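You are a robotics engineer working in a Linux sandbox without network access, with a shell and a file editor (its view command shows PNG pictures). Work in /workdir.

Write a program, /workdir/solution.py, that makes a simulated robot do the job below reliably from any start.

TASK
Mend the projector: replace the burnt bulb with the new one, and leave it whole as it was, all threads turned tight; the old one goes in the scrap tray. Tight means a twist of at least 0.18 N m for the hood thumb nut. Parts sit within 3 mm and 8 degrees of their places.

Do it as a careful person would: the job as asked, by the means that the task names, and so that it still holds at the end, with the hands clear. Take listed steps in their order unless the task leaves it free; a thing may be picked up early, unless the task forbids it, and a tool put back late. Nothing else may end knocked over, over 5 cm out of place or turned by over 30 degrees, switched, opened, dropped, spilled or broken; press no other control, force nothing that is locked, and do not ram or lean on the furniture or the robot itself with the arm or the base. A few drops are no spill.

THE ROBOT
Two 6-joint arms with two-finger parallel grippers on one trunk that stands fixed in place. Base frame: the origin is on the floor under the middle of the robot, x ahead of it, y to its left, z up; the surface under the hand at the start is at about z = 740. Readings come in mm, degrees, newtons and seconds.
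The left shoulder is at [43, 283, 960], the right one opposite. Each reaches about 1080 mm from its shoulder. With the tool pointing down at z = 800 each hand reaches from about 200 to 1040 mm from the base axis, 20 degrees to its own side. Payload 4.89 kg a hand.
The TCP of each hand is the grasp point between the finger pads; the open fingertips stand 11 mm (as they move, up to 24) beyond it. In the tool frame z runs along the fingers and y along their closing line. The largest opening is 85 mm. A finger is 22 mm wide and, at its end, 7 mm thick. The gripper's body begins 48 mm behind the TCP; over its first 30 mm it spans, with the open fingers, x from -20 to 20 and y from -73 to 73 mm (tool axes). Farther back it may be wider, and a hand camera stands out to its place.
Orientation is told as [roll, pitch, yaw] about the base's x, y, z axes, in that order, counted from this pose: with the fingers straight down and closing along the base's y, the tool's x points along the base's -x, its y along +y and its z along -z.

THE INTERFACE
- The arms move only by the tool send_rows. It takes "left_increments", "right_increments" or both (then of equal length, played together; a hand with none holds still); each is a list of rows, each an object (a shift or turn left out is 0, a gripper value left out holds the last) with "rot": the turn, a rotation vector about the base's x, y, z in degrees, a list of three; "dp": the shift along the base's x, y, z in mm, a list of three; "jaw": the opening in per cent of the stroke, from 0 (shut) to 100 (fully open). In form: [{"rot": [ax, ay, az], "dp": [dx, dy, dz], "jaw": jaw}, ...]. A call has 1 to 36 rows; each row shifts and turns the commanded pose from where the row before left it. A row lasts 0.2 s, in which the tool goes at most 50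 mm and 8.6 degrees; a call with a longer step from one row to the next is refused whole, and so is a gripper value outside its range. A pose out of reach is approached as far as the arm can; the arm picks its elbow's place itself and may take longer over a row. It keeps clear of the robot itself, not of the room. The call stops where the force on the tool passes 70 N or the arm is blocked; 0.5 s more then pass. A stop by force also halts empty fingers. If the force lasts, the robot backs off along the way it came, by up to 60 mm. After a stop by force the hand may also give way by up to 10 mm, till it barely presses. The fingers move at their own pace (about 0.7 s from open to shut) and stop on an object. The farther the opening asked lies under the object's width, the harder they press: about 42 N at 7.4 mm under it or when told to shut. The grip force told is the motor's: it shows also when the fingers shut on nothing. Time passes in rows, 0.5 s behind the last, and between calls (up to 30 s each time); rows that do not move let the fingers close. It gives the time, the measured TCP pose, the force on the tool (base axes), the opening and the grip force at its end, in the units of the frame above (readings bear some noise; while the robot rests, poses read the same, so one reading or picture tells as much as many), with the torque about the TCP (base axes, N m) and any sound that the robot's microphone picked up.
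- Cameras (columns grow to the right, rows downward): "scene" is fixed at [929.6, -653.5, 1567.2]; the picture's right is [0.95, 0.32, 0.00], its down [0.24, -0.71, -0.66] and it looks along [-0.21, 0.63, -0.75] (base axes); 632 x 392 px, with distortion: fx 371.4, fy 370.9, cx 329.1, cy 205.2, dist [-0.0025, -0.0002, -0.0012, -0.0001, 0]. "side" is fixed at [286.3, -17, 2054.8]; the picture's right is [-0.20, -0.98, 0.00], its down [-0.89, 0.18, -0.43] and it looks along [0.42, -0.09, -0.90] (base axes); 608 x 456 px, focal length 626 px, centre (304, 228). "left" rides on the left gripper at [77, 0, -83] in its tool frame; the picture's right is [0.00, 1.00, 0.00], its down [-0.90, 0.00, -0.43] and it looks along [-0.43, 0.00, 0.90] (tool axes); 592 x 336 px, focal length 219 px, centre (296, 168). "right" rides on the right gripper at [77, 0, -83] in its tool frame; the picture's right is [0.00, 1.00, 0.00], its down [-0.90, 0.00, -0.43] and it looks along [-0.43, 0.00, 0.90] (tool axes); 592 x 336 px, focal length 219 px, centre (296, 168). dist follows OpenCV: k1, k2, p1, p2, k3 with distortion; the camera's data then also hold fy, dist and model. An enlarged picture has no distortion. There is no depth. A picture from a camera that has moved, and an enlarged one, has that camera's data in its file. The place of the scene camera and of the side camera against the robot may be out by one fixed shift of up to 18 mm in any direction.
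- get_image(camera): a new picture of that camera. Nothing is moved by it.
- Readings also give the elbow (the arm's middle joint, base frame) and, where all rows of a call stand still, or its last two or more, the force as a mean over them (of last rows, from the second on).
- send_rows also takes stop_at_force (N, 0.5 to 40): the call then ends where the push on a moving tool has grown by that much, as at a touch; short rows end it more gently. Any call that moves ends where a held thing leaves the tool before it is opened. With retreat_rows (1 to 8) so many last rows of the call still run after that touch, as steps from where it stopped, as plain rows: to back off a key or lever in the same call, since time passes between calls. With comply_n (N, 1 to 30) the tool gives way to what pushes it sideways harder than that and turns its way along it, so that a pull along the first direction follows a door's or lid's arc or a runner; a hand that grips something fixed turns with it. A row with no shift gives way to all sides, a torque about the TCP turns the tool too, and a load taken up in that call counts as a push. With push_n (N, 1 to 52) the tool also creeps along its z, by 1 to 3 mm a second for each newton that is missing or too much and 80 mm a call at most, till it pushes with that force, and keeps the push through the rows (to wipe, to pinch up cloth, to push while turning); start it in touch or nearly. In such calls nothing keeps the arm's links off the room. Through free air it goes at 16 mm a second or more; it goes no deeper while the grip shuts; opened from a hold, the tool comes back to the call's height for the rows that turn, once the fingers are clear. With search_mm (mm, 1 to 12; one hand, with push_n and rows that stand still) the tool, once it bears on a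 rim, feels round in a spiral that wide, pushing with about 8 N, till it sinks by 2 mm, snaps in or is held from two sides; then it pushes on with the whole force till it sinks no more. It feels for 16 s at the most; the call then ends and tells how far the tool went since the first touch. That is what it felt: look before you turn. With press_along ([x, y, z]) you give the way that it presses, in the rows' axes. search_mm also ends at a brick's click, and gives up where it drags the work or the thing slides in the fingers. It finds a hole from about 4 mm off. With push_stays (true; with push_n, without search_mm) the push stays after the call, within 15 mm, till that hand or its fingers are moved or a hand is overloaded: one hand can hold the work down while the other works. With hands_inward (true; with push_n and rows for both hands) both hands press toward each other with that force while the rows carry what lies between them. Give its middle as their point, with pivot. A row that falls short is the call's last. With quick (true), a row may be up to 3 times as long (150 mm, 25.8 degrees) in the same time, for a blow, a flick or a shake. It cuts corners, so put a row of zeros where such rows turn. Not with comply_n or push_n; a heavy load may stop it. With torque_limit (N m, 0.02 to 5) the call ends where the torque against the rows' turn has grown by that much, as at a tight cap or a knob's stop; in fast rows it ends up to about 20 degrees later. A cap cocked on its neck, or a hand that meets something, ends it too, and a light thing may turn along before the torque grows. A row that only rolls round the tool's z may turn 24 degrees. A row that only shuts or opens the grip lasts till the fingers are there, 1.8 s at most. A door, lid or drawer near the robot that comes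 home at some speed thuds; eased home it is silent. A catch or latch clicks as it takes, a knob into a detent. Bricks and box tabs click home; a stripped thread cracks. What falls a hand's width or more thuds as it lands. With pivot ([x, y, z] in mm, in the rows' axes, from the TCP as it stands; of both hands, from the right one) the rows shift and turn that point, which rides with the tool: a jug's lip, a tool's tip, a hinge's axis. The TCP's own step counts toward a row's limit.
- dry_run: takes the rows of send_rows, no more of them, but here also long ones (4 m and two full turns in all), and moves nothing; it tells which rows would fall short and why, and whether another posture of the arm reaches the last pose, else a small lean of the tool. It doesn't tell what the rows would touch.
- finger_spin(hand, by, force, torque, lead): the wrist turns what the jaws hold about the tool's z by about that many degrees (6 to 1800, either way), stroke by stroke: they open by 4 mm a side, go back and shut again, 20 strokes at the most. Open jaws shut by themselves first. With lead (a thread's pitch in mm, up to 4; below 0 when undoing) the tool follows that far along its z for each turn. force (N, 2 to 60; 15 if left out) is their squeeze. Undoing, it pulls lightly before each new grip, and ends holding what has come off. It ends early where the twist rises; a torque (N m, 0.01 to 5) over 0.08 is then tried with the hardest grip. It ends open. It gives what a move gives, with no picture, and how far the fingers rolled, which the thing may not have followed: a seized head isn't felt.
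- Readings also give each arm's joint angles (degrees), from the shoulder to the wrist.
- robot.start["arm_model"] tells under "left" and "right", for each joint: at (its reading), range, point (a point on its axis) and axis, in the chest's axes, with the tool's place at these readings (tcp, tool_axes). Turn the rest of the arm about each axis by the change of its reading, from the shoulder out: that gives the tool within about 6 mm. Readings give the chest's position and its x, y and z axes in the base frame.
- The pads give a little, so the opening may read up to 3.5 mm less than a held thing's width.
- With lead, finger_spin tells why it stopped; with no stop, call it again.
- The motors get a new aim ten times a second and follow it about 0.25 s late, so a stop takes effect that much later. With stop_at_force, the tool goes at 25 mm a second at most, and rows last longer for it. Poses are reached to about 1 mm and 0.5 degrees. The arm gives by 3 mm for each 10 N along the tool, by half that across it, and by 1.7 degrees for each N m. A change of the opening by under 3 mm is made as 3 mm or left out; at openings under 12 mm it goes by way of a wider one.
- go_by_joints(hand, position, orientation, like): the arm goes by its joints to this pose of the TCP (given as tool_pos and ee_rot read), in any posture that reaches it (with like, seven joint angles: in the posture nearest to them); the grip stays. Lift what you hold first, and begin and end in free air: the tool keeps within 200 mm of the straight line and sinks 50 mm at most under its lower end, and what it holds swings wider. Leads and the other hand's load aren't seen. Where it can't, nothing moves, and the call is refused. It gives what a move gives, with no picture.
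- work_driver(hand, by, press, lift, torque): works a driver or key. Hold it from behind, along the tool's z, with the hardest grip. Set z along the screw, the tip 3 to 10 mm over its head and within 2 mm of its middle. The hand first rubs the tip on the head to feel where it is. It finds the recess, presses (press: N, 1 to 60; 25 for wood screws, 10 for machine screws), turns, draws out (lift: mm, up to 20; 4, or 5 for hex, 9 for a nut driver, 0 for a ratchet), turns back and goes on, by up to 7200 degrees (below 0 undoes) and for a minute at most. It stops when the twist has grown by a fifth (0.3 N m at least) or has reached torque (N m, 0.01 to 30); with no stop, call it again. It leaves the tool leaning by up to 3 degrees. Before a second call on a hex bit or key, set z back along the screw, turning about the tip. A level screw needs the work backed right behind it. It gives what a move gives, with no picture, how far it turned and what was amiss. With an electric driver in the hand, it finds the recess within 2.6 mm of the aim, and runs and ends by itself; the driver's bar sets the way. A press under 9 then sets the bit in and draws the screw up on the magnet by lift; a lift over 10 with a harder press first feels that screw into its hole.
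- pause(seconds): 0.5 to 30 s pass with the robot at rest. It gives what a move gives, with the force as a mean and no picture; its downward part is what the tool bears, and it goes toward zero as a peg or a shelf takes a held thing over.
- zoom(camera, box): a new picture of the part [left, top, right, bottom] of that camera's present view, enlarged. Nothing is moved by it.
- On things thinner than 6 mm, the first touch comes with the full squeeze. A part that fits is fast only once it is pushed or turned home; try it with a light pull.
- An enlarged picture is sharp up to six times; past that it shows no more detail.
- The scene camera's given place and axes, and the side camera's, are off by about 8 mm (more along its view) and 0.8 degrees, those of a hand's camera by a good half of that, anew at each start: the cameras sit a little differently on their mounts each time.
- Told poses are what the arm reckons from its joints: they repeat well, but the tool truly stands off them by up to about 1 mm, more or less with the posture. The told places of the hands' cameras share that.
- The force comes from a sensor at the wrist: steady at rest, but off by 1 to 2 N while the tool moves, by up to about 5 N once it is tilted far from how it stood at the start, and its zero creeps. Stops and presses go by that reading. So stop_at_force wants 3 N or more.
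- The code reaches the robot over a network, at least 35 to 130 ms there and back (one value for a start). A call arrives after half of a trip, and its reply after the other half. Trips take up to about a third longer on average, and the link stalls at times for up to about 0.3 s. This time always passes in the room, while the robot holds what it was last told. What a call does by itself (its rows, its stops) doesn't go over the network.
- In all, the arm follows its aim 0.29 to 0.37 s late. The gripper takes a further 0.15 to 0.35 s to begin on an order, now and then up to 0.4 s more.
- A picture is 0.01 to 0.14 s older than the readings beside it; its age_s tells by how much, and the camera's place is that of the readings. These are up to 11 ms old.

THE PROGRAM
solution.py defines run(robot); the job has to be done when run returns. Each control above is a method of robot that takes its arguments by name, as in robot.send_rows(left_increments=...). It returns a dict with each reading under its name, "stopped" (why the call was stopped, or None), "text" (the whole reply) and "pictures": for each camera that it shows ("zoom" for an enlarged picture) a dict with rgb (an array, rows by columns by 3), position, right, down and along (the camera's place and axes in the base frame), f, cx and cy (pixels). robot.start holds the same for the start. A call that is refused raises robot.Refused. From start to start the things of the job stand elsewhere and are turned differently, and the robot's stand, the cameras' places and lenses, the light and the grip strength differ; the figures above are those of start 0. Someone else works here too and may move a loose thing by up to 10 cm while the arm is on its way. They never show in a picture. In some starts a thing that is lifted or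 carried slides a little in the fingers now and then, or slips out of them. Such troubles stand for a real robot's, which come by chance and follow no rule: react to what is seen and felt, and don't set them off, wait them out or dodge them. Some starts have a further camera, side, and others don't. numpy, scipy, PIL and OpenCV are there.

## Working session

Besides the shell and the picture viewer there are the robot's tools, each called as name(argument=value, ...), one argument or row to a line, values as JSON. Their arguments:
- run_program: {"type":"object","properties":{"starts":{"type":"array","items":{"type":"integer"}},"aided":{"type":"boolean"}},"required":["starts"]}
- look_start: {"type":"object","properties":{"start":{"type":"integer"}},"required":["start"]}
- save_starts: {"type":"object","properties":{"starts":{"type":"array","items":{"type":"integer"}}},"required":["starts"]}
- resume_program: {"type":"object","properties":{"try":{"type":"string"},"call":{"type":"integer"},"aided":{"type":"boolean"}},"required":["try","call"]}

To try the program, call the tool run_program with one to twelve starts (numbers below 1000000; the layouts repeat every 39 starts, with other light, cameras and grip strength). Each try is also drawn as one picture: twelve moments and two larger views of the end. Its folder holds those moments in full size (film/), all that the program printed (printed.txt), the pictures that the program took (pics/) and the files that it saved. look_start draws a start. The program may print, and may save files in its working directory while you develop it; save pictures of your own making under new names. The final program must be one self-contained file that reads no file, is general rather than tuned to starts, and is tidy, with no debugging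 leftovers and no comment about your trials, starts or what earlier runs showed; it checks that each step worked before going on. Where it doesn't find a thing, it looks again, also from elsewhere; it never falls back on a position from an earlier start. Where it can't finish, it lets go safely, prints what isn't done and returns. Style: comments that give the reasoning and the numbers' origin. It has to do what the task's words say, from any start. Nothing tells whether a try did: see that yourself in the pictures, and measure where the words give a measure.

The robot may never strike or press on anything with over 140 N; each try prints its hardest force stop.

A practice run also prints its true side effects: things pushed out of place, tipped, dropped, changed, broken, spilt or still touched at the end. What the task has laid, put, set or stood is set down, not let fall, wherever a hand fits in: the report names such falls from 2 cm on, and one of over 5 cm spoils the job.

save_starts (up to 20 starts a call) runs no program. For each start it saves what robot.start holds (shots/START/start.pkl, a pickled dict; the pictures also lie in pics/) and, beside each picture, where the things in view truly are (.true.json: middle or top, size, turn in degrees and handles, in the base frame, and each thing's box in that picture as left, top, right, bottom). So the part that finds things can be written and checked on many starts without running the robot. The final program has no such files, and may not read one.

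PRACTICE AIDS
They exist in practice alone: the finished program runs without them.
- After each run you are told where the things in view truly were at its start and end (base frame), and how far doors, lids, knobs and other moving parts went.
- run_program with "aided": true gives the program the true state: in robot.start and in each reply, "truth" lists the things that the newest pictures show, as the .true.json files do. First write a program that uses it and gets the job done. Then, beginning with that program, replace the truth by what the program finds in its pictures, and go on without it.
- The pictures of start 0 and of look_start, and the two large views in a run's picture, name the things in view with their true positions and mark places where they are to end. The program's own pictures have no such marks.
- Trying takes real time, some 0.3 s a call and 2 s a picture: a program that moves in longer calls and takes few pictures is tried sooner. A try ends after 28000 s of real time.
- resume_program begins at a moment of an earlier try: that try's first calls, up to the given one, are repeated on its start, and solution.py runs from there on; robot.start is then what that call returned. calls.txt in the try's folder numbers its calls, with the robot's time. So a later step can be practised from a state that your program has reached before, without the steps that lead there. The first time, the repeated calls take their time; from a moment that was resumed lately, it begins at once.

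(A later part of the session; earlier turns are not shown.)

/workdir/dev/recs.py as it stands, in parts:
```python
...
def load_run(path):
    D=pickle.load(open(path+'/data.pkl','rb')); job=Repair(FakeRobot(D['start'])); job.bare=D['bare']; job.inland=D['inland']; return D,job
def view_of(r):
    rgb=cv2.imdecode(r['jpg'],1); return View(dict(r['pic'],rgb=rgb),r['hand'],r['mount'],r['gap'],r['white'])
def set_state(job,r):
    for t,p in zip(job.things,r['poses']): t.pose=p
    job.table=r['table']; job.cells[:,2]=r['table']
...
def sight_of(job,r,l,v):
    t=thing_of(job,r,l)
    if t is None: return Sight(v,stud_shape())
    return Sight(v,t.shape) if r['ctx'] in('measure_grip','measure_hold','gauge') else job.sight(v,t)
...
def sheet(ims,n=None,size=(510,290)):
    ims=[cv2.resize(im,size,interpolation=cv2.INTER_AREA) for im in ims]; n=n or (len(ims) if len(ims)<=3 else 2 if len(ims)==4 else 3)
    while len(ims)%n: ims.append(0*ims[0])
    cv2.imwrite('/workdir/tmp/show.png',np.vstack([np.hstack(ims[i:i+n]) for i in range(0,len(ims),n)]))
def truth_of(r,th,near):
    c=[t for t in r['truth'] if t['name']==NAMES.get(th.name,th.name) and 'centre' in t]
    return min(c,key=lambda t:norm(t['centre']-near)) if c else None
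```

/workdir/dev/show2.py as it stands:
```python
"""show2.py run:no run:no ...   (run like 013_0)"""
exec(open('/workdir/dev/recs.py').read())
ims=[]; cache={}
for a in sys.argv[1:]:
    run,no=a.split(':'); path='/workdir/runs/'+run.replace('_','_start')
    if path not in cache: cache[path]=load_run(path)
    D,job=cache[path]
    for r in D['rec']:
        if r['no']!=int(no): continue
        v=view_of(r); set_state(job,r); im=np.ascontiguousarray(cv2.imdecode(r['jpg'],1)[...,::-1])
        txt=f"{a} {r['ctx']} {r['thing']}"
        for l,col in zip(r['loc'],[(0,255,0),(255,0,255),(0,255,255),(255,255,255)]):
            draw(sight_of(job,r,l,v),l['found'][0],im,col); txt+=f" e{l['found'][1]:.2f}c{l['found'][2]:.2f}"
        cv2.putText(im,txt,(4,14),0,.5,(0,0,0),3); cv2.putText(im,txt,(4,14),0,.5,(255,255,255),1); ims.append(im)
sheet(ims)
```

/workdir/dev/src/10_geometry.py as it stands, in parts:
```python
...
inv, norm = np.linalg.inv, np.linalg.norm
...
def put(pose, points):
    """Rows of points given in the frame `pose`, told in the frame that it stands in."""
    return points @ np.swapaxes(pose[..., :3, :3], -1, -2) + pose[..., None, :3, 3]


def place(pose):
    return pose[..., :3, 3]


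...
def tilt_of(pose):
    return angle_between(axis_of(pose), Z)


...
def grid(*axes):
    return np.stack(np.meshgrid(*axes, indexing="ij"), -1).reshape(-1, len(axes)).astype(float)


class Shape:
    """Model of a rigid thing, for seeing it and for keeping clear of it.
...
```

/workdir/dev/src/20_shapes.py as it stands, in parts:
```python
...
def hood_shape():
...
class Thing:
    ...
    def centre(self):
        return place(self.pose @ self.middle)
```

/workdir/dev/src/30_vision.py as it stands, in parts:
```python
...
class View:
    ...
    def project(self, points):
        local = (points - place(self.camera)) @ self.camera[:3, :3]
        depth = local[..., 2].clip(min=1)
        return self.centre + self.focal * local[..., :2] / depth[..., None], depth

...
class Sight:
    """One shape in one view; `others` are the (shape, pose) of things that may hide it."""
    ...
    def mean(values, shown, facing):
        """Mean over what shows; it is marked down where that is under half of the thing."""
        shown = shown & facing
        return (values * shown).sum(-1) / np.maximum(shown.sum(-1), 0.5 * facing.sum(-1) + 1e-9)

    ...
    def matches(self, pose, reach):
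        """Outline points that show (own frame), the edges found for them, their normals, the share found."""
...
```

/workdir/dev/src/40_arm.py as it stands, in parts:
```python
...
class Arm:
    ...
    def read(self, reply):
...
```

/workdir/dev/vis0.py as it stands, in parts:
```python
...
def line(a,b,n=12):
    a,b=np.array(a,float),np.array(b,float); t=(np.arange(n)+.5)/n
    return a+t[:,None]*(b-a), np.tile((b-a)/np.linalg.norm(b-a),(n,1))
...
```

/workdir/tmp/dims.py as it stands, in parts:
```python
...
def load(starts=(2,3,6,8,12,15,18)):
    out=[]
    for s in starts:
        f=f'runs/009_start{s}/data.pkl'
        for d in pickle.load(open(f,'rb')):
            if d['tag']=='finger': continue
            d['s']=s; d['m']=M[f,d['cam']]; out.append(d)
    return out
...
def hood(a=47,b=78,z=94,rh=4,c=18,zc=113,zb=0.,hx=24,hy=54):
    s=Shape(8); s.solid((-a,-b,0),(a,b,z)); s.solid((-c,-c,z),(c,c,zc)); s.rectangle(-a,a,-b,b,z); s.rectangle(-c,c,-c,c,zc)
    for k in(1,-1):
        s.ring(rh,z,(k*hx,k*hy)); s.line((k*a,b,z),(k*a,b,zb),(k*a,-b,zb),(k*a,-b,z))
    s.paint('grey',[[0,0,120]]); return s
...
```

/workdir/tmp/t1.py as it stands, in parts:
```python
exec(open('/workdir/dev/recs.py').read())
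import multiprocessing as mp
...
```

```bash
cd /workdir; dev/lg 020_start157 325 375 | grep -i -B1 hood; echo ....; dev/lg 020_start157 655 930; echo; dev/lg 020_start165 715 830
```

```text
 329 locate 157 [15. 15. 0. 0. 0. 8.] -> [-0.1 -0.2 0. 0. 0. 0.] e0.89 c1.00
 329 < inspect hood True [880.4 202.2 772.2] tilt0 b-0 err [0.4 0.2 -1.3] truetilt 0
 336 locate 160 [4. 4. 0. 0. 0. 2.1] -> [0. 0.2 0. 0. 0. 0.] e0.84 c1.00
 336 < inspect hood True [880.3 202.4 772.2] tilt0 b-0 err [0.3 0.4 -1.3] truetilt 0
 344 locate 163 [6. 1.4 9. 0. 0. 0.] -> [0.2 0. -0.1 0. 0. 0.] e0.79 c1.00
 344 < measure_hold hood None [881.1 201.7 892.1] tilt0 b-0 err [0.1 -0.2 -0.4] truetilt 0
--
 354 locate 166 [6. 1.4 9. 0. 0. 0.] -> [0. 0.1 0.1 0. 0. 0.] e0.84 c1.00
 354 < measure_hold hood None [659.8 480.2 759.6] tilt0 b21 err [-0.2 0.2 -0.9] truetilt 0
 364 locate 172 [15. 15. 0. 0. 0. 8.] -> [0.1 0.6 0. 0. 0. 0.1] e0.91 c1.00
 364 < inspect hood True [660.1 480.6 739.2] tilt0 b21 err [0.1 0.6 -0.3] truetilt 0
....
 660 locate 331 [6. 6. 0. 0. 0. 0.] -> [1. -0.5 0. 0. 0. 0.] e0.88 c0.98
 660 < inspect chimney True [881.4 201.9 771.2] tilt0 b-0 err [0.4 -0.1 -0.8] truetilt 0
 660 > mount hood
 660 <plan hood left grip0 -> [880.3 202.4 772.2] tilt0 b-0
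 660 > gauge
 660 > vantage left [880.3 202.4 886.2] 70 []
 664 locate 335 [15. 15. 0. 0. 0. 3.8] -> [-0.6 -0.4 0. 0. 0. -0.2] e0.79 c0.99
 664 < inspect projector True [879.7 202. 739.2] tilt0 b-0 err [-0.5 0. -0.8] truetilt 0
 664 locate 336 [5. 5. 0. 0. 0. 0.] -> [0.6 0.1 0. 0. 0. 0.] e1.00 c1.00
 664 locate 337 [5. 5. 0. 0. 0. 0.] -> [0.5 0.5 0. 0. 0. 0.] e0.93 c1.00
 664 locate 338 [6. 6. 0. 0. 0. 0.] -> [1. -0.2 0. 0. 0. 0.] e0.95 c0.83
 664 < inspect chimney True [881.3 202.1 771.2] tilt0 b-0 err [0.3 0.1 -0.8] truetilt 0
 664 <plan hood left grip0 -> [880.3 202.3 772.2] tilt0 b-0
 664 > take left hood grip0w36
 672 locate 342 [15. 15. 0. 0. 0. 8.] -> [0.2 -0.2 0. 0. 0. 0.] e0.90 c1.00
 672 < inspect hood True [660.4 480.6 739.2] tilt0 b21 err [0.4 0.6 -0.3] truetilt 0
 678 locate 345 [4. 4. 0. 0. 0. 2.1] -> [-4.9 -2.7 0. 0. 0. -1.9] e0.20 c0.35
 678 locate 345 [4. 4. 8. 12. 12. 2.1] -> [-5.5 2.5 47. 18.4 -13. 0.1] e0.63 c0.50
 678 < inspect hood False [660.4 480.6 739.2] tilt0 b21 err [93.4 31.6 -0.3] truetilt 0 cpu1.7
 682 locate 347 [15. 15. 0. 0. 0. 8.] -> [-3.8 7.6 0. 0. 0. -1.9] e0.15 c0.30
 682 < inspect hood False [660.4 480.6 739.2] tilt0 b21 err [93.4 31.6 -0.3] truetilt 0 cpu1.1
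## 682 Setback: the hood is not where it was.
 682 > seek hood
 688 locate 354 [16. 16. 0. 0. 0. 8.5] -> [-0.5 -0.3 0. 0. 0. -0.6] e0.98 c1.00
 688 < inspect hood True [610.8 464.9 786.2] tilt90 b-161 err [-10.6 -2.6 -10.8] truetilt 0
 688 < spot hood None [610.8 464.9 786.2] tilt90 b-161 err [-10.6 -2.6 -10.8] truetilt 0 cpu76.0
 688 > mount hood
 688 < plan hood None [610.8 464.9 786.2] tilt90 b-161 err [-10.6 -2.6 -10.8] truetilt 0
 688 > set_aside hood
 688 <plan hood right grip60 -> [660. 480. 739.2] tilt0 b-129
 688 > take right hood grip60w36
 794 locate 361 [15. 15. 0. 0. 0. 8.] -> [-18.1 1.8 0. 0. 0. 0.1] e0.48 c0.93
 794 locate 361 [15. 15. 8. 12. 12. 8.] -> [-13.1 -2.8 4.1 -10.3 14.8 1.4] e0.78 c1.00
 794 < inspect hood False [610.8 464.9 786.2] tilt90 b-161 err [-10.6 -2.6 -10.8] truetilt 0 cpu17.8
## 794 Setback: the hood is not where it was.
 794 > seek hood
 817 locate 368 [16. 16. 0. 0. 0. 8.5] -> [0. -0.2 0. 0. 0. -0.5] e0.99 c1.00
 817 < inspect hood True [611.4 464.6 786.2] tilt90 b-161 err [-10.1 -2.9 -10.8] truetilt 0
 817 < spot hood None [611.4 464.6 786.2] tilt90 b-161 err [-10.1 -2.9 -10.8] truetilt 0 cpu70.2
 817 > mount hood
 817 < plan hood None [611.4 464.6 786.2] tilt90 b-161 err [-10.1 -2.9 -10.8] truetilt 0
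 817 > set_aside hood
 817 <plan hood right grip60 -> [660. 480. 739.2] tilt0 b-129
 817 > take right hood grip60w36
 895 locate 373 [15. 15. 0. 0. 0. 8.] -> [-0.3 1.3 0. 0. 0. 0.] e0.70 c0.63
 895 < inspect hood True [612. 463.5 786.2] tilt90 b-161 err [-9.4 -4. -10.8] truetilt 0
 901 locate 376 [4. 4. 0. 0. 0. 2.1] -> [0.4 0.2 0. 0. 0. 0.] e0.61 c1.00
 901 < inspect hood True [611.7 463.2 786.2] tilt90 b-161 err [-9.7 -4.3 -10.8] truetilt 0
## 908 Setback: the fingers did not close on the hood.
 908 > mount hood
 908 < plan hood None [611.7 463.2 786.2] tilt90 b-161 err [-9.7 -4.3 -10.8] truetilt 0
 908 > set_aside hood
 908 <plan hood right grip60 -> [660. 480. 739.2] tilt0 b-129
 908 > take right hood grip60w36
 909 locate 381 [15. 15. 0. 0. 0. 8.] -> [-0.1 -0.2 0. 0. 0. 0.] e0.71 c0.63
 909 < inspect hood True [611.7 463.4 786.2] tilt90 b-161 err [-9.7 -4.1 -10.8] truetilt 0
 915 locate 384 [4. 4. 0. 0. 0. 2.1] -> [0.2 0. 0. 0. 0. 0.] e0.81 c1.00
 915 < inspect hood True [611.5 463.4 786.2] tilt90 b-161 err [-9.9 -4.1 -10.8] truetilt 0
## 922 Setback: the fingers did not close on the hood.
 922 > mount hood
 922 < plan hood None [611.5 463.4 786.2] tilt90 b-161 err [-9.9 -4.1 -10.8] truetilt 0
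 922 > set_aside hood
 922 < plan hood None [611.5 463.4 786.2] tilt90 b-161 err [-9.9 -4.1 -10.8] truetilt 0
 922 < plan hood None [611.5 463.4 786.2] tilt90 b-161 err [-9.9 -4.1 -10.8] truetilt 0
 922 < plan hood None [611.5 463.4 786.2] tilt90 b-161 err [-9.9 -4.1 -10.8] truetilt 0
 922 < plan hood None [611.5 463.4 786.2] tilt90 b-161 err [-9.9 -4.1 -10.8] truetilt 0
 922 < plan hood None [611.5 463.4 786.2] tilt90 b-161 err [-9.9 -4.1 -10.8] truetilt 0
 922 < plan hood None [611.5 463.4 786.2] tilt90 b-161 err [-9.9 -4.1 -10.8] truetilt 0
 922 < plan hood None [611.5 463.4 786.2] tilt90 b-161 err [-9.9 -4.1 -10.8] truetilt 0
 922 < plan hood None [611.5 463.4 786.2] tilt90 b-161 err [-9.9 -4.1 -10.8] truetilt 0
 922 < plan hood None [611.5 463.4 786.2] tilt90 b-161 err [-9.9 -4.1 -10.8] truetilt 0
 922 < plan hood None [611.5 463.4 786.2] tilt90 b-161 err [-9.9 -4.1 -10.8] truetilt 0
 922 < plan hood None [611.5 463.4 786.2] tilt90 b-161 err [-9.9 -4.1 -10.8] truetilt 0
 922 < plan hood None [611.5 463.4 786.2] tilt90 b-161 err [-9.9 -4.1 -10.8] truetilt 0
 922 < plan hood None [611.5 463.4 786.2] tilt90 b-161 err [-9.9 -4.1 -10.8] truetilt 0
 922 < plan hood None [611.5 463.4 786.2] tilt90 b-161 err [-9.9 -4.1 -10.8] truetilt 0
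 922 < plan hood None [611.5 463.4 786.2] tilt90 b-161 err [-9.9 -4.1 -10.8] truetilt 0
 922 < plan hood None [611.5 463.4 786.2] tilt90 b-161 err [-9.9 -4.1 -10.8] truetilt 0
 922 < plan hood None [611.5 463.4 786.2] tilt90 b-161 err [-9.9 -4.1 -10.8] truetilt 0
 922 < plan hood None [611.5 463.4 786.2] tilt90 b-161 err [-9.9 -4.1 -10.8] truetilt 0
 922 < plan hood None [611.5 463.4 786.2] tilt90 b-161 err [-9.9 -4.1 -10.8] truetilt 0
 922 < plan hood None [611.5 463.4 786.2] tilt90 b-161 err [-9.9 -4.1 -10.8] truetilt 0
 922 < plan hood None [611.5 463.4 786.2] tilt90 b-161 err [-9.9 -4.1 -10.8] truetilt 0
 922 < plan hood None [611.5 463.4 786.2] tilt90 b-161 err [-9.9 -4.1 -10.8] truetilt 0
 922 < plan hood None [611.5 463.4 786.2] tilt90 b-161 err [-9.9 -4.1 -10.8] truetilt 0
 922 < plan hood None [611.5 463.4 786.2] tilt90 b-161 err [-9.9 -4.1 -10.8] truetilt 0
 922 < plan hood None [611.5 463.4 786.2] tilt90 b-161 err [-9.9 -4.1 -10.8] truetilt 0
 922 < plan hood None [611.5 463.4 786.2] tilt90 b-161 err [-9.9 -4.1 -10.8] truetilt 0
 922 < plan hood None [611.5 463.4 786.2] tilt90 b-161 err [-9.9 -4.1 -10.8] truetilt 0
 922 < plan hood None [611.5 463.4 786.2] tilt90 b-161 err [-9.9 -4.1 -10.8] truetilt 0
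 922 < plan hood None [611.5 463.4 786.2] tilt90 b-161 err [-9.9 -4.1 -10.8] truetilt 0
 922 < plan hood None [611.5 463.4 786.2] tilt90 b-161 err [-9.9 -4.1 -10.8] truetilt 0
## 922 Setback: no hand can get at the hood.
 922 > seek hood
 928 locate 394 [16. 16. 0. 0. 0. 8.5] -> [-0.6 0. 0. 0. 0. -0.5] e0.99 c1.00
 928 < inspect hood True [611.1 464.7 786.2] tilt90 b-161 err [-10.4 -2.8 -10.8] truetilt 0
 928 < spot hood None [611.1 464.7 786.2] tilt90 b-161 err [-10.4 -2.8 -10.8] truetilt 0 cpu73.7
 928 > mount hood
 928 < plan hood None [611.1 464.7 786.2] tilt90 b-161 err [-10.4 -2.8 -10.8] truetilt 0
 928 > set_aside hood
 928 < plan hood None [611.1 464.7 786.2] tilt90 b-161 err [-10.4 -2.8 -10.8] truetilt 0
 928 < plan hood None [611.1 464.7 786.2] tilt90 b-161 err [-10.4 -2.8 -10.8] truetilt 0
 928 < plan hood None [611.1 464.7 786.2] tilt90 b-161 err [-10.4 -2.8 -10.8] truetilt 0
 928 < plan hood None [611.1 464.7 786.2] tilt90 b-161 err [-10.4 -2.8 -10.8] truetilt 0
 928 < plan hood None [611.1 464.7 786.2] tilt90 b-161 err [-10.4 -2.8 -10.8] truetilt 0
 928 < plan hood None [611.1 464.7 786.2] tilt90 b-161 err [-10.4 -2.8 -10.8] truetilt 0
 928 < plan hood None [611.1 464.7 786.2] tilt90 b-161 err [-10.4 -2.8 -10.8] truetilt 0
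 928 < plan hood None [611.1 464.7 786.2] tilt90 b-161 err [-10.4 -2.8 -10.8] truetilt 0
 928 < plan hood None [611.1 464.7 786.2] tilt90 b-161 err [-10.4 -2.8 -10.8] truetilt 0
 928 < plan hood None [611.1 464.7 786.2] tilt90 b-161 err [-10.4 -2.8 -10.8] truetilt 0
 928 < plan hood None [611.1 464.7 786.2] tilt90 b-161 err [-10.4 -2.8 -10.8] truetilt 0
 928 < plan hood None [611.1 464.7 786.2] tilt90 b-161 err [-10.4 -2.8 -10.8] truetilt 0
 928 < plan hood None [611.1 464.7 786.2] tilt90 b-161 err [-10.4 -2.8 -10.8] truetilt 0
 928 < plan hood None [611.1 464.7 786.2] tilt90 b-161 err [-10.4 -2.8 -10.8] truetilt 0
 928 < plan hood None [611.1 464.7 786.2] tilt90 b-161 err [-10.4 -2.8 -10.8] truetilt 0
 928 < plan hood None [611.1 464.7 786.2] tilt90 b-161 err [-10.4 -2.8 -10.8] truetilt 0
 928 < plan hood None [611.1 464.7 786.2] tilt90 b-161 err [-10.4 -2.8 -10.8] truetilt 0
 928 < plan hood None [611.1 464.7 786.2] tilt90 b-161 err [-10.4 -2.8 -10.8] truetilt 0
 928 < plan hood None [611.1 464.7 786.2] tilt90 b-161 err [-10.4 -2.8 -10.8] truetilt 0
 928 < plan hood None [611.1 464.7 786.2] tilt90 b-161 err [-10.4 -2.8 -10.8] truetilt 0
 928 < plan hood None [611.1 464.7 786.2] tilt90 b-161 err [-10.4 -2.8 -10.8] truetilt 0
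 928 < plan hood None [611.1 464.7 786.2] tilt90 b-161 err [-10.4 -2.8 -10.8] truetilt 0
 928 < plan hood None [611.1 464.7 786.2] tilt90 b-161 err [-10.4 -2.8 -10.8] truetilt 0
 928 < plan hood None [611.1 464.7 786.2] tilt90 b-161 err [-10.4 -2.8 -10.8] truetilt 0
 928 < plan hood None [611.1 464.7 786.2] tilt90 b-161 err [-10.4 -2.8 -10.8] truetilt 0
 928 < plan hood None [611.1 464.7 786.2] tilt90 b-161 err [-10.4 -2.8 -10.8] truetilt 0
 928 < plan hood None [611.1 464.7 786.2] tilt90 b-161 err [-10.4 -2.8 -10.8] truetilt 0
 928 < plan hood None [611.1 464.7 786.2] tilt90 b-161 err [-10.4 -2.8 -10.8] truetilt 0
 928 < plan hood None [611.1 464.7 786.2] tilt90 b-161 err [-10.4 -2.8 -10.8] truetilt 0
 928 < plan hood None [611.1 464.7 786.2] tilt90 b-161 err [-10.4 -2.8 -10.8] truetilt 0
## 928 Setback: no hand can get at the hood.
 928 > seek hood
 928 locate 398 [16. 16. 0. 0. 0. 8.5] -> [-0.3 0.9 0. 0. 0. 0.2] e0.99 c1.00
 928 < inspect hood True [611.1 464.7 786.2] tilt90 b-161 err [-10.4 -2.8 -10.8] truetilt 0
 928 < spot hood None [611.1 464.7 786.2] tilt90 b-161 err [-10.4 -2.8 -10.8] truetilt 0 cpu72.5
 928 > mount hood
 928 < plan hood None [611.1 464.7 786.2] tilt90 b-161 err [-10.4 -2.8 -10.8] truetilt 0
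 928 > set_aside hood
 928 < plan hood None [611.1 464.7 786.2] tilt90 b-161 err [-10.4 -2.8 -10.8] truetilt 0
 928 < plan hood None [611.1 464.7 786.2] tilt90 b-161 err [-10.4 -2.8 -10.8] truetilt 0
 928 < plan hood None [611.1 464.7 786.2] tilt90 b-161 err [-10.4 -2.8 -10.8] truetilt 0
 928 < plan hood None [611.1 464.7 786.2] tilt90 b-161 err [-10.4 -2.8 -10.8] truetilt 0
 928 < plan hood None [611.1 464.7 786.2] tilt90 b-161 err [-10.4 -2.8 -10.8] truetilt 0
 928 < plan hood None [611.1 464.7 786.2] tilt90 b-161 err [-10.4 -2.8 -10.8] truetilt 0
 928 < plan hood None [611.1 464.7 786.2] tilt90 b-161 err [-10.4 -2.8 -10.8] truetilt 0
 928 < plan hood None [611.1 464.7 786.2] tilt90 b-161 err [-10.4 -2.8 -10.8] truetilt 0
 928 < plan hood None [611.1 464.7 786.2] tilt90 b-161 err [-10.4 -2.8 -10.8] truetilt 0
 928 < plan hood None [611.1 464.7 786.2] tilt90 b-161 err [-10.4 -2.8 -10.8] truetilt 0
 928 < plan hood None [611.1 464.7 786.2] tilt90 b-161 err [-10.4 -2.8 -10.8] truetilt 0
 928 < plan hood None [611.1 464.7 786.2] tilt90 b-161 err [-10.4 -2.8 -10.8] truetilt 0
 928 < plan hood None [611.1 464.7 786.2] tilt90 b-161 err [-10.4 -2.8 -10.8] truetilt 0
 928 < plan hood None [611.1 464.7 786.2] tilt90 b-161 err [-10.4 -2.8 -10.8] truetilt 0
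 928 < plan hood None [611.1 464.7 786.2] tilt90 b-161 err [-10.4 -2.8 -10.8] truetilt 0
 928 < plan hood None [611.1 464.7 786.2] tilt90 b-161 err [-10.4 -2.8 -10.8] truetilt 0
 928 < plan hood None [611.1 464.7 786.2] tilt90 b-161 err [-10.4 -2.8 -10.8] truetilt 0
 928 < plan hood None [611.1 464.7 786.2] tilt90 b-161 err [-10.4 -2.8 -10.8] truetilt 0
 928 < plan hood None [611.1 464.7 786.2] tilt90 b-161 err [-10.4 -2.8 -10.8] truetilt 0
 928 < plan hood None [611.1 464.7 786.2] tilt90 b-161 err [-10.4 -2.8 -10.8] truetilt 0
 928 < plan hood None [611.1 464.7 786.2] tilt90 b-161 err [-10.4 -2.8 -10.8] truetilt 0
 928 < plan hood None [611.1 464.7 786.2] tilt90 b-161 err [-10.4 -2.8 -10.8] truetilt 0
 928 < plan hood None [611.1 464.7 786.2] tilt90 b-161 err [-10.4 -2.8 -10.8] truetilt 0
 928 < plan hood None [611.1 464.7 786.2] tilt90 b-161 err [-10.4 -2.8 -10.8] truetilt 0
 928 < plan hood None [611.1 464.7 786.2] tilt90 b-161 err [-10.4 -2.8 -10.8] truetilt 0
 928 < plan hood None [611.1 464.7 786.2] tilt90 b-161 err [-10.4 -2.8 -10.8] truetilt 0
 928 < plan hood None [611.1 464.7 786.2] tilt90 b-161 err [-10.4 -2.8 -10.8] truetilt 0
 928 < plan hood None [611.1 464.7 786.2] tilt90 b-161 err [-10.4 -2.8 -10.8] truetilt 0
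 928 < plan hood None [611.1 464.7 786.2] tilt90 b-161 err [-10.4 -2.8 -10.8] truetilt 0
 928 < plan hood None [611.1 464.7 786.2] tilt90 b-161 err [-10.4 -2.8 -10.8] truetilt 0
## 928 Setback: no hand can get at the hood.
 928 > seek hood
 928 locate 402 [16. 16. 0. 0. 0. 8.5] -> [0.3 -0.3 0. 0. 0. 0.2] e0.99 c1.00
 928 < inspect hood True [611. 464.7 786.2] tilt90 b-161 err [-10.4 -2.8 -10.8] truetilt 0
 928 < spot hood None [611. 464.7 786.2] tilt90 b-161 err [-10.4 -2.8 -10.8] truetilt 0 cpu71.6
 928 > mount hood
 928 < plan hood None [611. 464.7 786.2] tilt90 b-161 err [-10.4 -2.8 -10.8] truetilt 0
 928 > set_aside hood
 928 < plan hood None [611. 464.7 786.2] tilt90 b-161 err [-10.4 -2.8 -10.8] truetilt 0
 928 < plan hood None [611. 464.7 786.2] tilt90 b-161 err [-10.4 -2.8 -10.8] truetilt 0
 928 < plan hood None [611. 464.7 786.2] tilt90 b-161 err [-10.4 -2.8 -10.8] truetilt 0
 928 < plan hood None [611. 464.7 786.2] tilt90 b-161 err [-10.4 -2.8 -10.8] truetilt 0
 928 < plan hood None [611. 464.7 786.2] tilt90 b-161 err [-10.4 -2.8 -10.8] truetilt 0
 928 < plan hood None [611. 464.7 786.2] tilt90 b-161 err [-10.4 -2.8 -10.8] truetilt 0
 928 < plan hood None [611. 464.7 786.2] tilt90 b-161 err [-10.4 -2.8 -10.8] truetilt 0
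 928 < plan hood None [611. 464.7 786.2] tilt90 b-161 err [-10.4 -2.8 -10.8] truetilt 0
 928 < plan hood None [611. 464.7 786.2] tilt90 b-161 err [-10.4 -2.8 -10.8] truetilt 0
 928 < plan hood None [611. 464.7 786.2] tilt90 b-161 err [-10.4 -2.8 -10.8] truetilt 0
 928 < plan hood None [611. 464.7 786.2] tilt90 b-161 err [-10.4 -2.8 -10.8] truetilt 0
 928 < plan hood None [611. 464.7 786.2] tilt90 b-161 err [-10.4 -2.8 -10.8] truetilt 0
 928 < plan hood None [611. 464.7 786.2] tilt90 b-161 err [-10.4 -2.8 -10.8] truetilt 0
 928 < plan hood None [611. 464.7 786.2] tilt90 b-161 err [-10.4 -2.8 -10.8] truetilt 0
 928 < plan hood None [611. 464.7 786.2] tilt90 b-161 err [-10.4 -2.8 -10.8] truetilt 0
 928 < plan hood None [611. 464.7 786.2] tilt90 b-161 err [-10.4 -2.8 -10.8] truetilt 0
 928 < plan hood None [611. 464.7 786.2] tilt90 b-161 err [-10.4 -2.8 -10.8] truetilt 0
 928 < plan hood None [611. 464.7 786.2] tilt90 b-161 err [-10.4 -2.8 -10.8] truetilt 0
 928 < plan hood None [611. 464.7 786.2] tilt90 b-161 err [-10.4 -2.8 -10.8] truetilt 0
 928 < plan hood None [611. 464.7 786.2] tilt90 b-161 err [-10.4 -2.8 -10.8] truetilt 0
 928 < plan hood None [611. 464.7 786.2] tilt90 b-161 err [-10.4 -2.8 -10.8] truetilt 0
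 928 < plan hood None [611. 464.7 786.2] tilt90 b-161 err [-10.4 -2.8 -10.8] truetilt 0
 928 < plan hood None [611. 464.7 786.2] tilt90 b-161 err [-10.4 -2.8 -10.8] truetilt 0
 928 < plan hood None [611. 464.7 786.2] tilt90 b-161 err [-10.4 -2.8 -10.8] truetilt 0
 928 < plan hood None [611. 464.7 786.2] tilt90 b-161 err [-10.4 -2.8 -10.8] truetilt 0
 928 < plan hood None [611. 464.7 786.2] tilt90 b-161 err [-10.4 -2.8 -10.8] truetilt 0
 928 < plan hood None [611. 464.7 786.2] tilt90 b-161 err [-10.4 -2.8 -10.8] truetilt 0
 928 < plan hood None [611. 464.7 786.2] tilt90 b-161 err [-10.4 -2.8 -10.8] truetilt 0
 928 < plan hood None [611. 464.7 786.2] tilt90 b-161 err [-10.4 -2.8 -10.8] truetilt 0
 928 < plan hood None [611. 464.7 786.2] tilt90 b-161 err [-10.4 -2.8 -10.8] truetilt 0
## 928 Setback: no hand can get at the hood.
 928 > seek hood
 928 locate 406 [16. 16. 0. 0. 0. 8.5] -> [-0.4 0.9 0. 0. 0. 0.2] e0.99 c1.00
 928 < inspect hood True [611.1 464.7 786.2] tilt90 b-161 err [-10.4 -2.8 -10.8] truetilt 0
 928 < spot hood None [611.1 464.7 786.2] tilt90 b-161 err [-10.4 -2.8 -10.8] truetilt 0 cpu73.7
 928 > mount hood
 928 < plan hood None [611.1 464.7 786.2] tilt90 b-161 err [-10.4 -2.8 -10.8] truetilt 0
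 928 > set_aside hood
 928 < plan hood None [611.1 464.7 786.2] tilt90 b-161 err [-10.4 -2.8 -10.8] truetilt 0
 928 < plan hood None [611.1 464.7 786.2] tilt90 b-161 err [-10.4 -2.8 -10.8] truetilt 0
 928 < plan hood None [611.1 464.7 786.2] tilt90 b-161 err [-10.4 -2.8 -10.8] truetilt 0
 928 < plan hood None [611.1 464.7 786.2] tilt90 b-161 err [-10.4 -2.8 -10.8] truetilt 0
 928 < plan hood None [611.1 464.7 786.2] tilt90 b-161 err [-10.4 -2.8 -10.8] truetilt 0
 928 < plan hood None [611.1 464.7 786.2] tilt90 b-161 err [-10.4 -2.8 -10.8] truetilt 0
 928 < plan hood None [611.1 464.7 786.2] tilt90 b-161 err [-10.4 -2.8 -10.8] truetilt 0
 928 < plan hood None [611.1 464.7 786.2] tilt90 b-161 err [-10.4 -2.8 -10.8] truetilt 0
 928 < plan hood None [611.1 464.7 786.2] tilt90 b-161 err [-10.4 -2.8 -10.8] truetilt 0
 928 < plan hood None [611.1 464.7 786.2] tilt90 b-161 err [-10.4 -2.8 -10.8] truetilt 0
 928 < plan hood None [611.1 464.7 786.2] tilt90 b-161 err [-10.4 -2.8 -10.8] truetilt 0
 928 < plan hood None [611.1 464.7 786.2] tilt90 b-161 err [-10.4 -2.8 -10.8] truetilt 0
 928 < plan hood None [611.1 464.7 786.2] tilt90 b-161 err [-10.4 -2.8 -10.8] truetilt 0
 928 < plan hood None [611.1 464.7 786.2] tilt90 b-161 err [-10.4 -2.8 -10.8] truetilt 0
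 928 < plan hood None [611.1 464.7 786.2] tilt90 b-161 err [-10.4 -2.8 -10.8] truetilt 0
 928 < plan hood None [611.1 464.7 786.2] tilt90 b-161 err [-10.4 -2.8 -10.8] truetilt 0
 928 < plan hood None [611.1 464.7 786.2] tilt90 b-161 err [-10.4 -2.8 -10.8] truetilt 0
 928 < plan hood None [611.1 464.7 786.2] tilt90 b-161 err [-10.4 -2.8 -10.8] truetilt 0
 928 < plan hood None [611.1 464.7 786.2] tilt90 b-161 err [-10.4 -2.8 -10.8] truetilt 0
 928 < plan hood None [611.1 464.7 786.2] tilt90 b-161 err [-10.4 -2.8 -10.8] truetilt 0
 928 < plan hood None [611.1 464.7 786.2] tilt90 b-161 err [-10.4 -2.8 -10.8] truetilt 0
 928 < plan hood None [611.1 464.7 786.2] tilt90 b-161 err [-10.4 -2.8 -10.8] truetilt 0
 928 < plan hood None [611.1 464.7 786.2] tilt90 b-161 err [-10.4 -2.8 -10.8] truetilt 0
 928 < plan hood None [611.1 464.7 786.2] tilt90 b-161 err [-10.4 -2.8 -10.8] truetilt 0
 928 < plan hood None [611.1 464.7 786.2] tilt90 b-161 err [-10.4 -2.8 -10.8] truetilt 0
 928 < plan hood None [611.1 464.7 786.2] tilt90 b-161 err [-10.4 -2.8 -10.8] truetilt 0
 928 < plan hood None [611.1 464.7 786.2] tilt90 b-161 err [-10.4 -2.8 -10.8] truetilt 0
 928 < plan hood None [611.1 464.7 786.2] tilt90 b-161 err [-10.4 -2.8 -10.8] truetilt 0
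 928 < plan hood None [611.1 464.7 786.2] tilt90 b-161 err [-10.4 -2.8 -10.8] truetilt 0
 928 < plan hood None [611.1 464.7 786.2] tilt90 b-161 err [-10.4 -2.8 -10.8] truetilt 0
## 928 Setback: no hand can get at the hood.
 928 > withdraw

 718 locate 359 [15. 15. 0. 0. 0. 3.8] -> [-0.8 0.2 0. 0. 0. 0.] e0.79 c0.98
 718 < inspect projector True [879.5 152. 740.] tilt0 b-0 err [-0.6 0. 0.] truetilt 0
 718 locate 360 [5. 5. 0. 0. 0. 0.] -> [0.6 0. 0. 0. 0. 0.] e0.98 c1.00
 718 locate 361 [5. 5. 0. 0. 0. 0.] -> [0.6 0.2 0. 0. 0. 0.] e0.93 c0.99
 718 locate 362 [6. 6. 0. 0. 0. 0.] -> [0.3 0.3 0. 0. 0. 0.] e0.94 c0.88
 718 < inspect chimney True [880.4 152.4 772.] tilt0 b-0 err [-0.6 0.4 0.] truetilt 0
 718 <plan hood left grip0 -> [880.1 152.1 773.] tilt0 b-0
 718 > take left hood grip0w36
 725 locate 366 [15. 15. 0. 0. 0. 8.] -> [0.2 -0.2 0. 0. 0. 0.] e0.90 c1.00
 725 < inspect hood True [649.9 410. 740.] tilt0 b14 err [-0.1 0. 0.5] truetilt 0
 731 locate 369 [4. 4. 0. 0. 0. 2.1] -> [0.4 3.3 0. 0. 0. 0.3] e0.11 c0.62
 731 locate 369 [4. 4. 8. 12. 12. 2.1] -> [-3.5 -6.7 18.3 -2.9 -9.4 -3.2] e0.22 c0.57
 731 < inspect hood False [649.9 410. 740.] tilt0 b14 err [66.9 48. 0.5] truetilt 0 cpu1.5
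 735 locate 371 [15. 15. 0. 0. 0. 8.] -> [-2.3 -25.1 0. 0. 0. 8.1] e0.07 c0.53
 735 locate 371 [15. 15. 8. 12. 12. 8.] -> [5.6 6.5 -19.1 -6.4 -7.4 -11.4] e0.22 c0.45
 735 < inspect hood False [649.9 410. 740.] tilt0 b14 err [66.9 48. 0.5] truetilt 0 cpu22.2
## 735 Setback: the hood is not where it was.
 735 > seek hood
 763 locate 378 [16. 16. 0. 0. 0. 8.5] -> [-0.4 0.5 0. 0. 0. 0.4] e0.98 c1.00
 763 < inspect hood True [582.6 362.5 740.] tilt0 b11 err [-0.4 0.5 0.5] truetilt 0
 763 < spot hood None [582.6 362.5 740.] tilt0 b11 err [-0.4 0.5 0.5] truetilt 0 cpu71.4
 763 > mount hood
 763 <plan hood left grip0 -> [880.1 152.1 773.] tilt0 b-0
 763 > gauge
 763 > vantage left [880.1 152.1 887.] 70 []
```

```bash
cd /workdir; sed -i "s/| grep -v '> park' |/| grep -v '> park' | uniq |/" dev/lg; OMP_NUM_THREADS=1 python3 dev/show2.py 020_157:351 020_157:354 020_157:361 020_157:373
```

```text
(no output)
```

View /workdir/tmp/show.png

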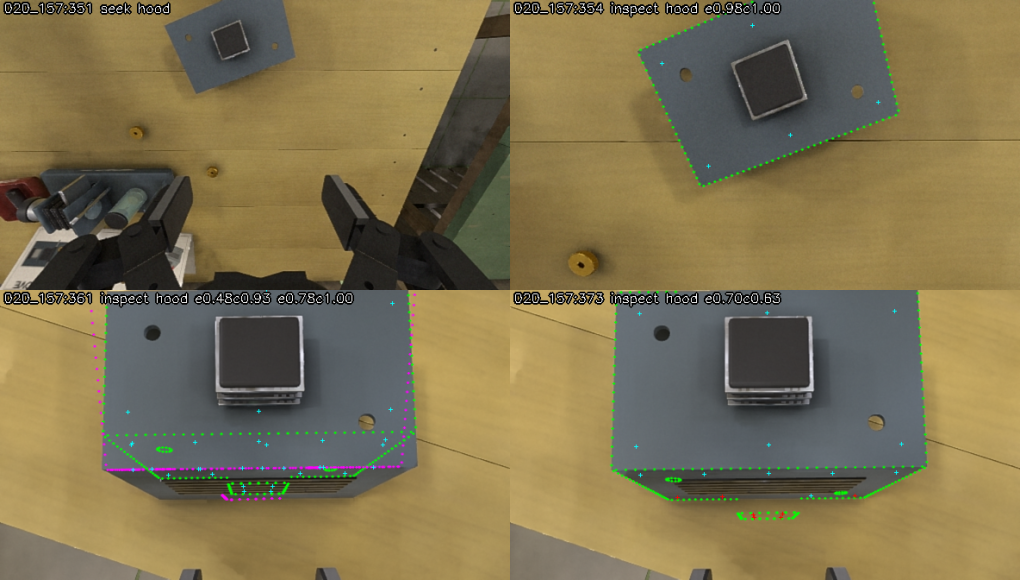

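```bash
cd /workdir; cat > tmp/t3.py <<'EOF'
exec(open('/workdir/dev/recs.py').read())
c=[]
for p in sorted(glob.glob('/workdir/runs/020_start1[56]*')):
    D,j=load_run(p)
    for r in D['rec']:
        set_state(j,r); t=j.hood
        tr=truth_of(r,t,np.zeros(3))
        if t.pose is None or tr is None or norm(t.centre()-tr['centre'])>2 or tilt_of(t.pose)>2: continue
        cam=r['hand']@r['mount']; e=put(inv(t.pose),place(cam)[None])[0]
        s=np.sign(e[0]); d=e-np.array([47*s,0,47]); cos=d[0]*s/norm(d)
        loc=put(inv(cam)@t.pose,grid([47*s],[-78,78],[0,94])); px=loc[:,:2]/loc[:,2:]*r['pic']['f']+[r['pic']['cx'],r['pic']['cy']]
        if (loc[:,2]<0).any() or (px<0).any() or (px>[592,336]).any(): continue
        c.append((cos*r['pic']['f']/norm(d),p,r,t.pose,s))
c.sort(key=lambda x:-x[0]); ims=[]; seen=set()
for sc,p,r,pose,s in c:
    if p in seen or len(ims)>=4: continue
    seen.add(p); v=view_of(r); print(sc,p,r['no'],s)
    g=grid([47*s],np.arange(-85,85,1/3),np.arange(100,-5,-1/3)); u=v.project(put(pose,g))[0].reshape(510,-1,2).transpose(1,0,2).astype('f4')
    im=cv2.remap(cv2.imdecode(r['jpg'],1),np.ascontiguousarray(u),None,cv2.INTER_CUBIC)[...,::-1].copy()
    for z in range(0,100,10): cv2.line(im,(0,(100-z)*3),(15,(100-z)*3),(0,0,255)); cv2.putText(im,str(z),(0,(100-z)*3),0,.35,(255,255,255))
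    for y in range(-80,81,10): cv2.line(im,((y+85)*3,305),((y+85)*3,315),(0,0,255))
    ims.append(im)
sheet(ims,2,(510,315))
EOF
OMP_NUM_THREADS=1 python3 tmp/t3.py
```

```text
0.5451831967082773 /workdir/runs/020_start158 412 -1.0
0.4843115018202564 /workdir/runs/020_start163 340 -1.0
0.48183695502282736 /workdir/runs/020_start169 160 -1.0
0.4745651762871887 /workdir/runs/020_start162 160 -1.0
```

View /workdir/tmp/show.png

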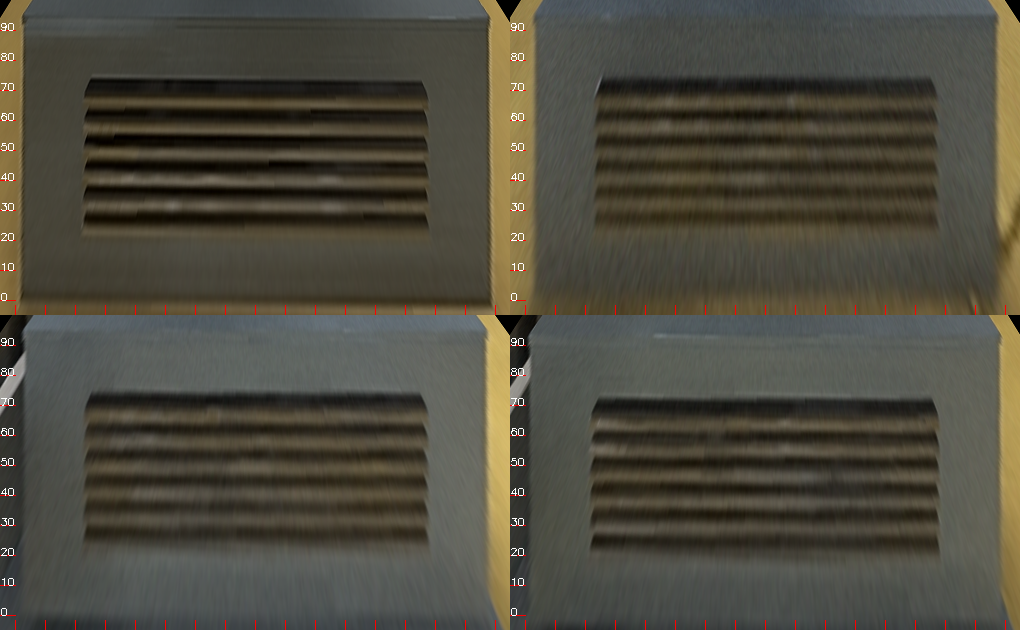

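```bash
cd /workdir; ls runs/01[5-9]*/data.pkl | tr '\n' ' '; cat > tmp/t4.py <<'EOF'
exec(open('/workdir/dev/recs.py').read())
ims=[]
for p in sorted(glob.glob('/workdir/runs/01[3-9]*/data.pkl')):
    D=pickle.load(open(p,'rb')); n=[]
    for r in D['rec']:
        c=[x for x in r['truth'] if x['name']=='lamp hood' and 'tilt' in x]
        if c and c[0]['tilt']>60 and r['thing']=='hood': n.append(r['no'])
    if n: print(p,n[:20])
EOF
OMP_NUM_THREADS=1 python3 tmp/t4.py
```

```text
runs/015_start0/data.pkl runs/015_start10/data.pkl runs/015_start11/data.pkl runs/015_start12/data.pkl runs/015_start13/data.pkl runs/015_start14/data.pkl runs/015_start15/data.pkl runs/015_start17/data.pkl runs/015_start5/data.pkl runs/015_start6/data.pkl runs/015_start7/data.pkl runs/015_start8/data.pkl runs/016_start41/data.pkl runs/016_start48/data.pkl runs/016_start51/data.pkl runs/016_start57/data.pkl runs/017_start86/data.pkl runs/017_start87/data.pkl runs/017_start90/data.pkl runs/017_start94/data.pkl runs/018_start122/data.pkl runs/018_start161/data.pkl runs/018_start44/data.pkl runs/018_start5/data.pkl runs/018_start78/data.pkl runs/018_start80/data.pkl runs/018_start83/data.pkl runs/018_start94/data.pkl runs/019_start122/data.pkl runs/019_start78/data.pkl runs/019_start80/data.pkl runs/019_start83/data.pkl runs/019_start86/data.pkl runs/019_start92/data.pkl /workdir/runs/017_start87/data.pkl [177, 178, 179, 180, 182, 183, 184, 185, 368, 371, 374, 378, 384, 388, 391, 394]
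/workdir/runs/017_start90/data.pkl [171, 172, 173, 174, 234, 237, 242, 245, 250, 253, 258, 261, 266, 269, 274, 277, 282, 285, 290, 293]
/workdir/runs/017_start94/data.pkl [171, 172, 173, 174, 352, 355, 358]
```

```bash
cd /workdir; OMP_NUM_THREADS=1 python3 dev/show2.py 017_90:174 017_94:174 017_94:352 017_94:358
```

```text
(no output)
```

View /workdir/tmp/show.png

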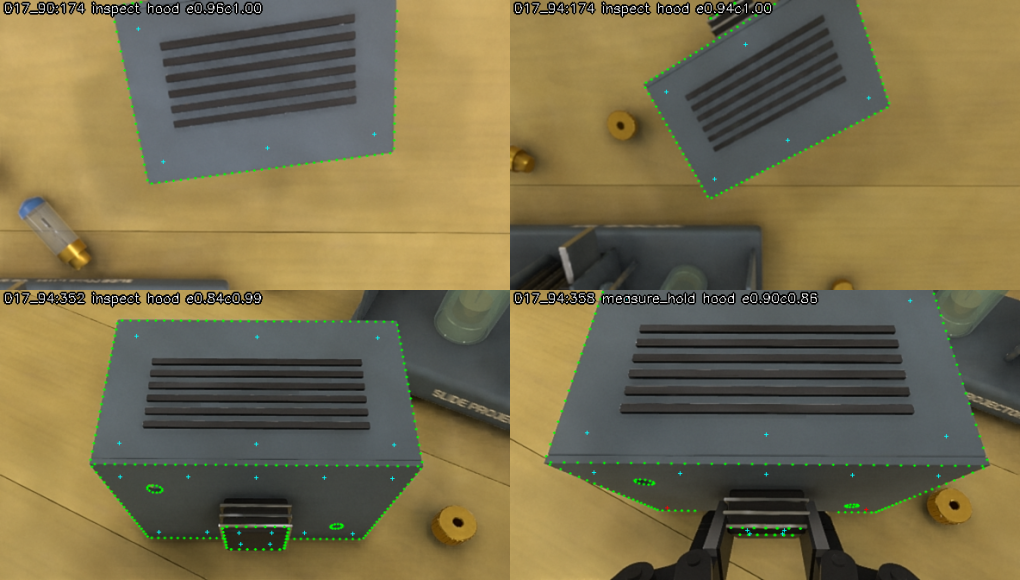

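```bash
cd /workdir; cat > tmp/t5.py <<'EOF'
exec(open('/workdir/dev/recs.py').read())
items=[]
for p in ['017_start90','017_start94','020_start158','020_start163','020_start169']:
    D,j=load_run('/workdir/runs/'+p); n=0
    for r in D['rec']:
        if r['thing']!='hood' or not r['loc'] or r['loc'][0]['step']!=8: continue
        set_state(j,r); l=r['loc'][0]; tr=truth_of(r,j.hood,np.zeros(3)); pose=l['found'][0]
        if tr is None or l['found'][1]<.8 or norm(place(pose@j.hood.middle)-tr['centre'])>3: continue
        v=view_of(r); e=put(inv(pose),place(v.camera)[None])[0]
        if abs(e[0])<60 or n>=6: continue
        n+=1; items.append((sight_of(j,r,l,v),pose)); print(p,r['no'],e.round(),round(l['found'][1],2))
def rib(x,z):
    s=Shape(8)
    s.solids=hood_shape().solids
    for side in(-1,1): s.line((x*side,-54,z),(x*side,54,z))
    return s
zs=np.arange(22,78,.5)
for x in (47.1,48,48.5,49,49.5,50):
    sc=np.array([np.mean([Sight(s.view,rib(x,z),s.others).matches(pose,.4)[3] for s,pose in items]) for z in zs])
    print(x,[(z,round(a,2)) for i,(z,a) in enumerate(zip(zs.tolist(),sc.tolist())) if a==sc[max(0,i-4):i+5].max() and a>.4])
EOF
OMP_NUM_THREADS=1 python3 tmp/t5.py
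```

```text
017_start90 47 [-66.  45. 275.] 0.86
017_start90 157 [-79.   7. 291.] 0.88
017_start90 160 [-79.   5. 209.] 0.82
017_start90 174 [-342.   10.   25.] 0.96
017_start90 245 [103.  -4. 299.] 0.92
017_start90 250 [104. -16. 298.] 0.92
017_start94 47 [-77.  -1. 277.] 0.94
017_start94 174 [-343.   -0.   41.] 0.94
017_start94 352 [184.   0. 184.] 0.84
017_start94 358 [125.  -1. 124.] 0.9
017_start94 421 [-77.   0. 273.] 0.9
017_start94 452 [-77.  -0. 273.] 0.91
020_start158 47 [-73.  41. 280.] 0.96
020_start158 157 [-83.  -2. 295.] 0.85
020_start158 160 [-83.  -1. 212.] 0.85
020_start158 166 [-83.  -1. 212.] 0.83
020_start158 172 [-84.  -1. 296.] 0.9
020_start158 409 [-83.  -1. 295.] 0.83
020_start163 47 [-80.  -3. 279.] 0.92
020_start163 157 [-79.  -3. 294.] 0.85
020_start163 166 [-79.  -3. 211.] 0.82
020_start163 172 [-79.  -2. 295.] 0.87
020_start163 337 [-79.  -3. 294.] 0.91
020_start163 340 [-80.  -3. 211.] 0.84
020_start169 47 [-69.  36. 268.] 0.85
020_start169 157 [-78.  -3. 284.] 0.89
020_start169 160 [-78.  -3. 200.] 0.81
020_start169 166 [-78.  -3. 200.] 0.85
020_start169 172 [-78.  -3. 284.] 0.85
020_start169 356 [-78.  -4. 284.] 0.87
47.1 [(22.0, 0.51), (29.5, 0.54), (33.5, 0.64), (37.5, 0.55), (41.5, 0.65), (46.0, 0.58), (49.5, 0.62), (54.0, 0.64), (58.0, 0.54), (64.0, 0.84), (73.5, 0.97)]
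48 [(27.0, 0.83), (34.0, 0.48), (37.5, 0.65), (42.0, 0.61), (45.5, 0.64), (50.0, 0.62), (53.5, 0.64), (58.0, 0.61), (62.0, 0.64), (71.0, 0.83), (77.5, 0.83)]
48.5 [(29.5, 0.97), (41.0, 0.58), (45.5, 0.59), (49.0, 0.58), (53.5, 0.6), (57.0, 0.61), (61.5, 0.56), (65.5, 0.66), (70.0, 0.53), (73.5, 0.98)]
49 [(33.5, 0.96), (43.5, 0.61), (46.0, 0.66), (51.5, 0.61), (55.0, 0.55), (59.0, 0.61), (62.5, 0.5), (67.0, 0.59), (70.5, 0.59), (76.5, 0.88)]
49.5 [(22.0, 0.5), (37.5, 0.85), (46.0, 0.57), (50.0, 0.7), (53.5, 0.64), (58.0, 0.61), (62.0, 0.59), (66.0, 0.57), (69.5, 0.56), (74.0, 0.6), (77.5, 0.44)]
50 [(24.0, 0.55), (26.5, 0.54), (39.5, 0.82), (47.5, 0.5), (52.5, 0.58), (55.0, 0.64), (63.0, 0.59), (67.5, 0.59), (71.0, 0.55), (75.5, 0.58)]
```

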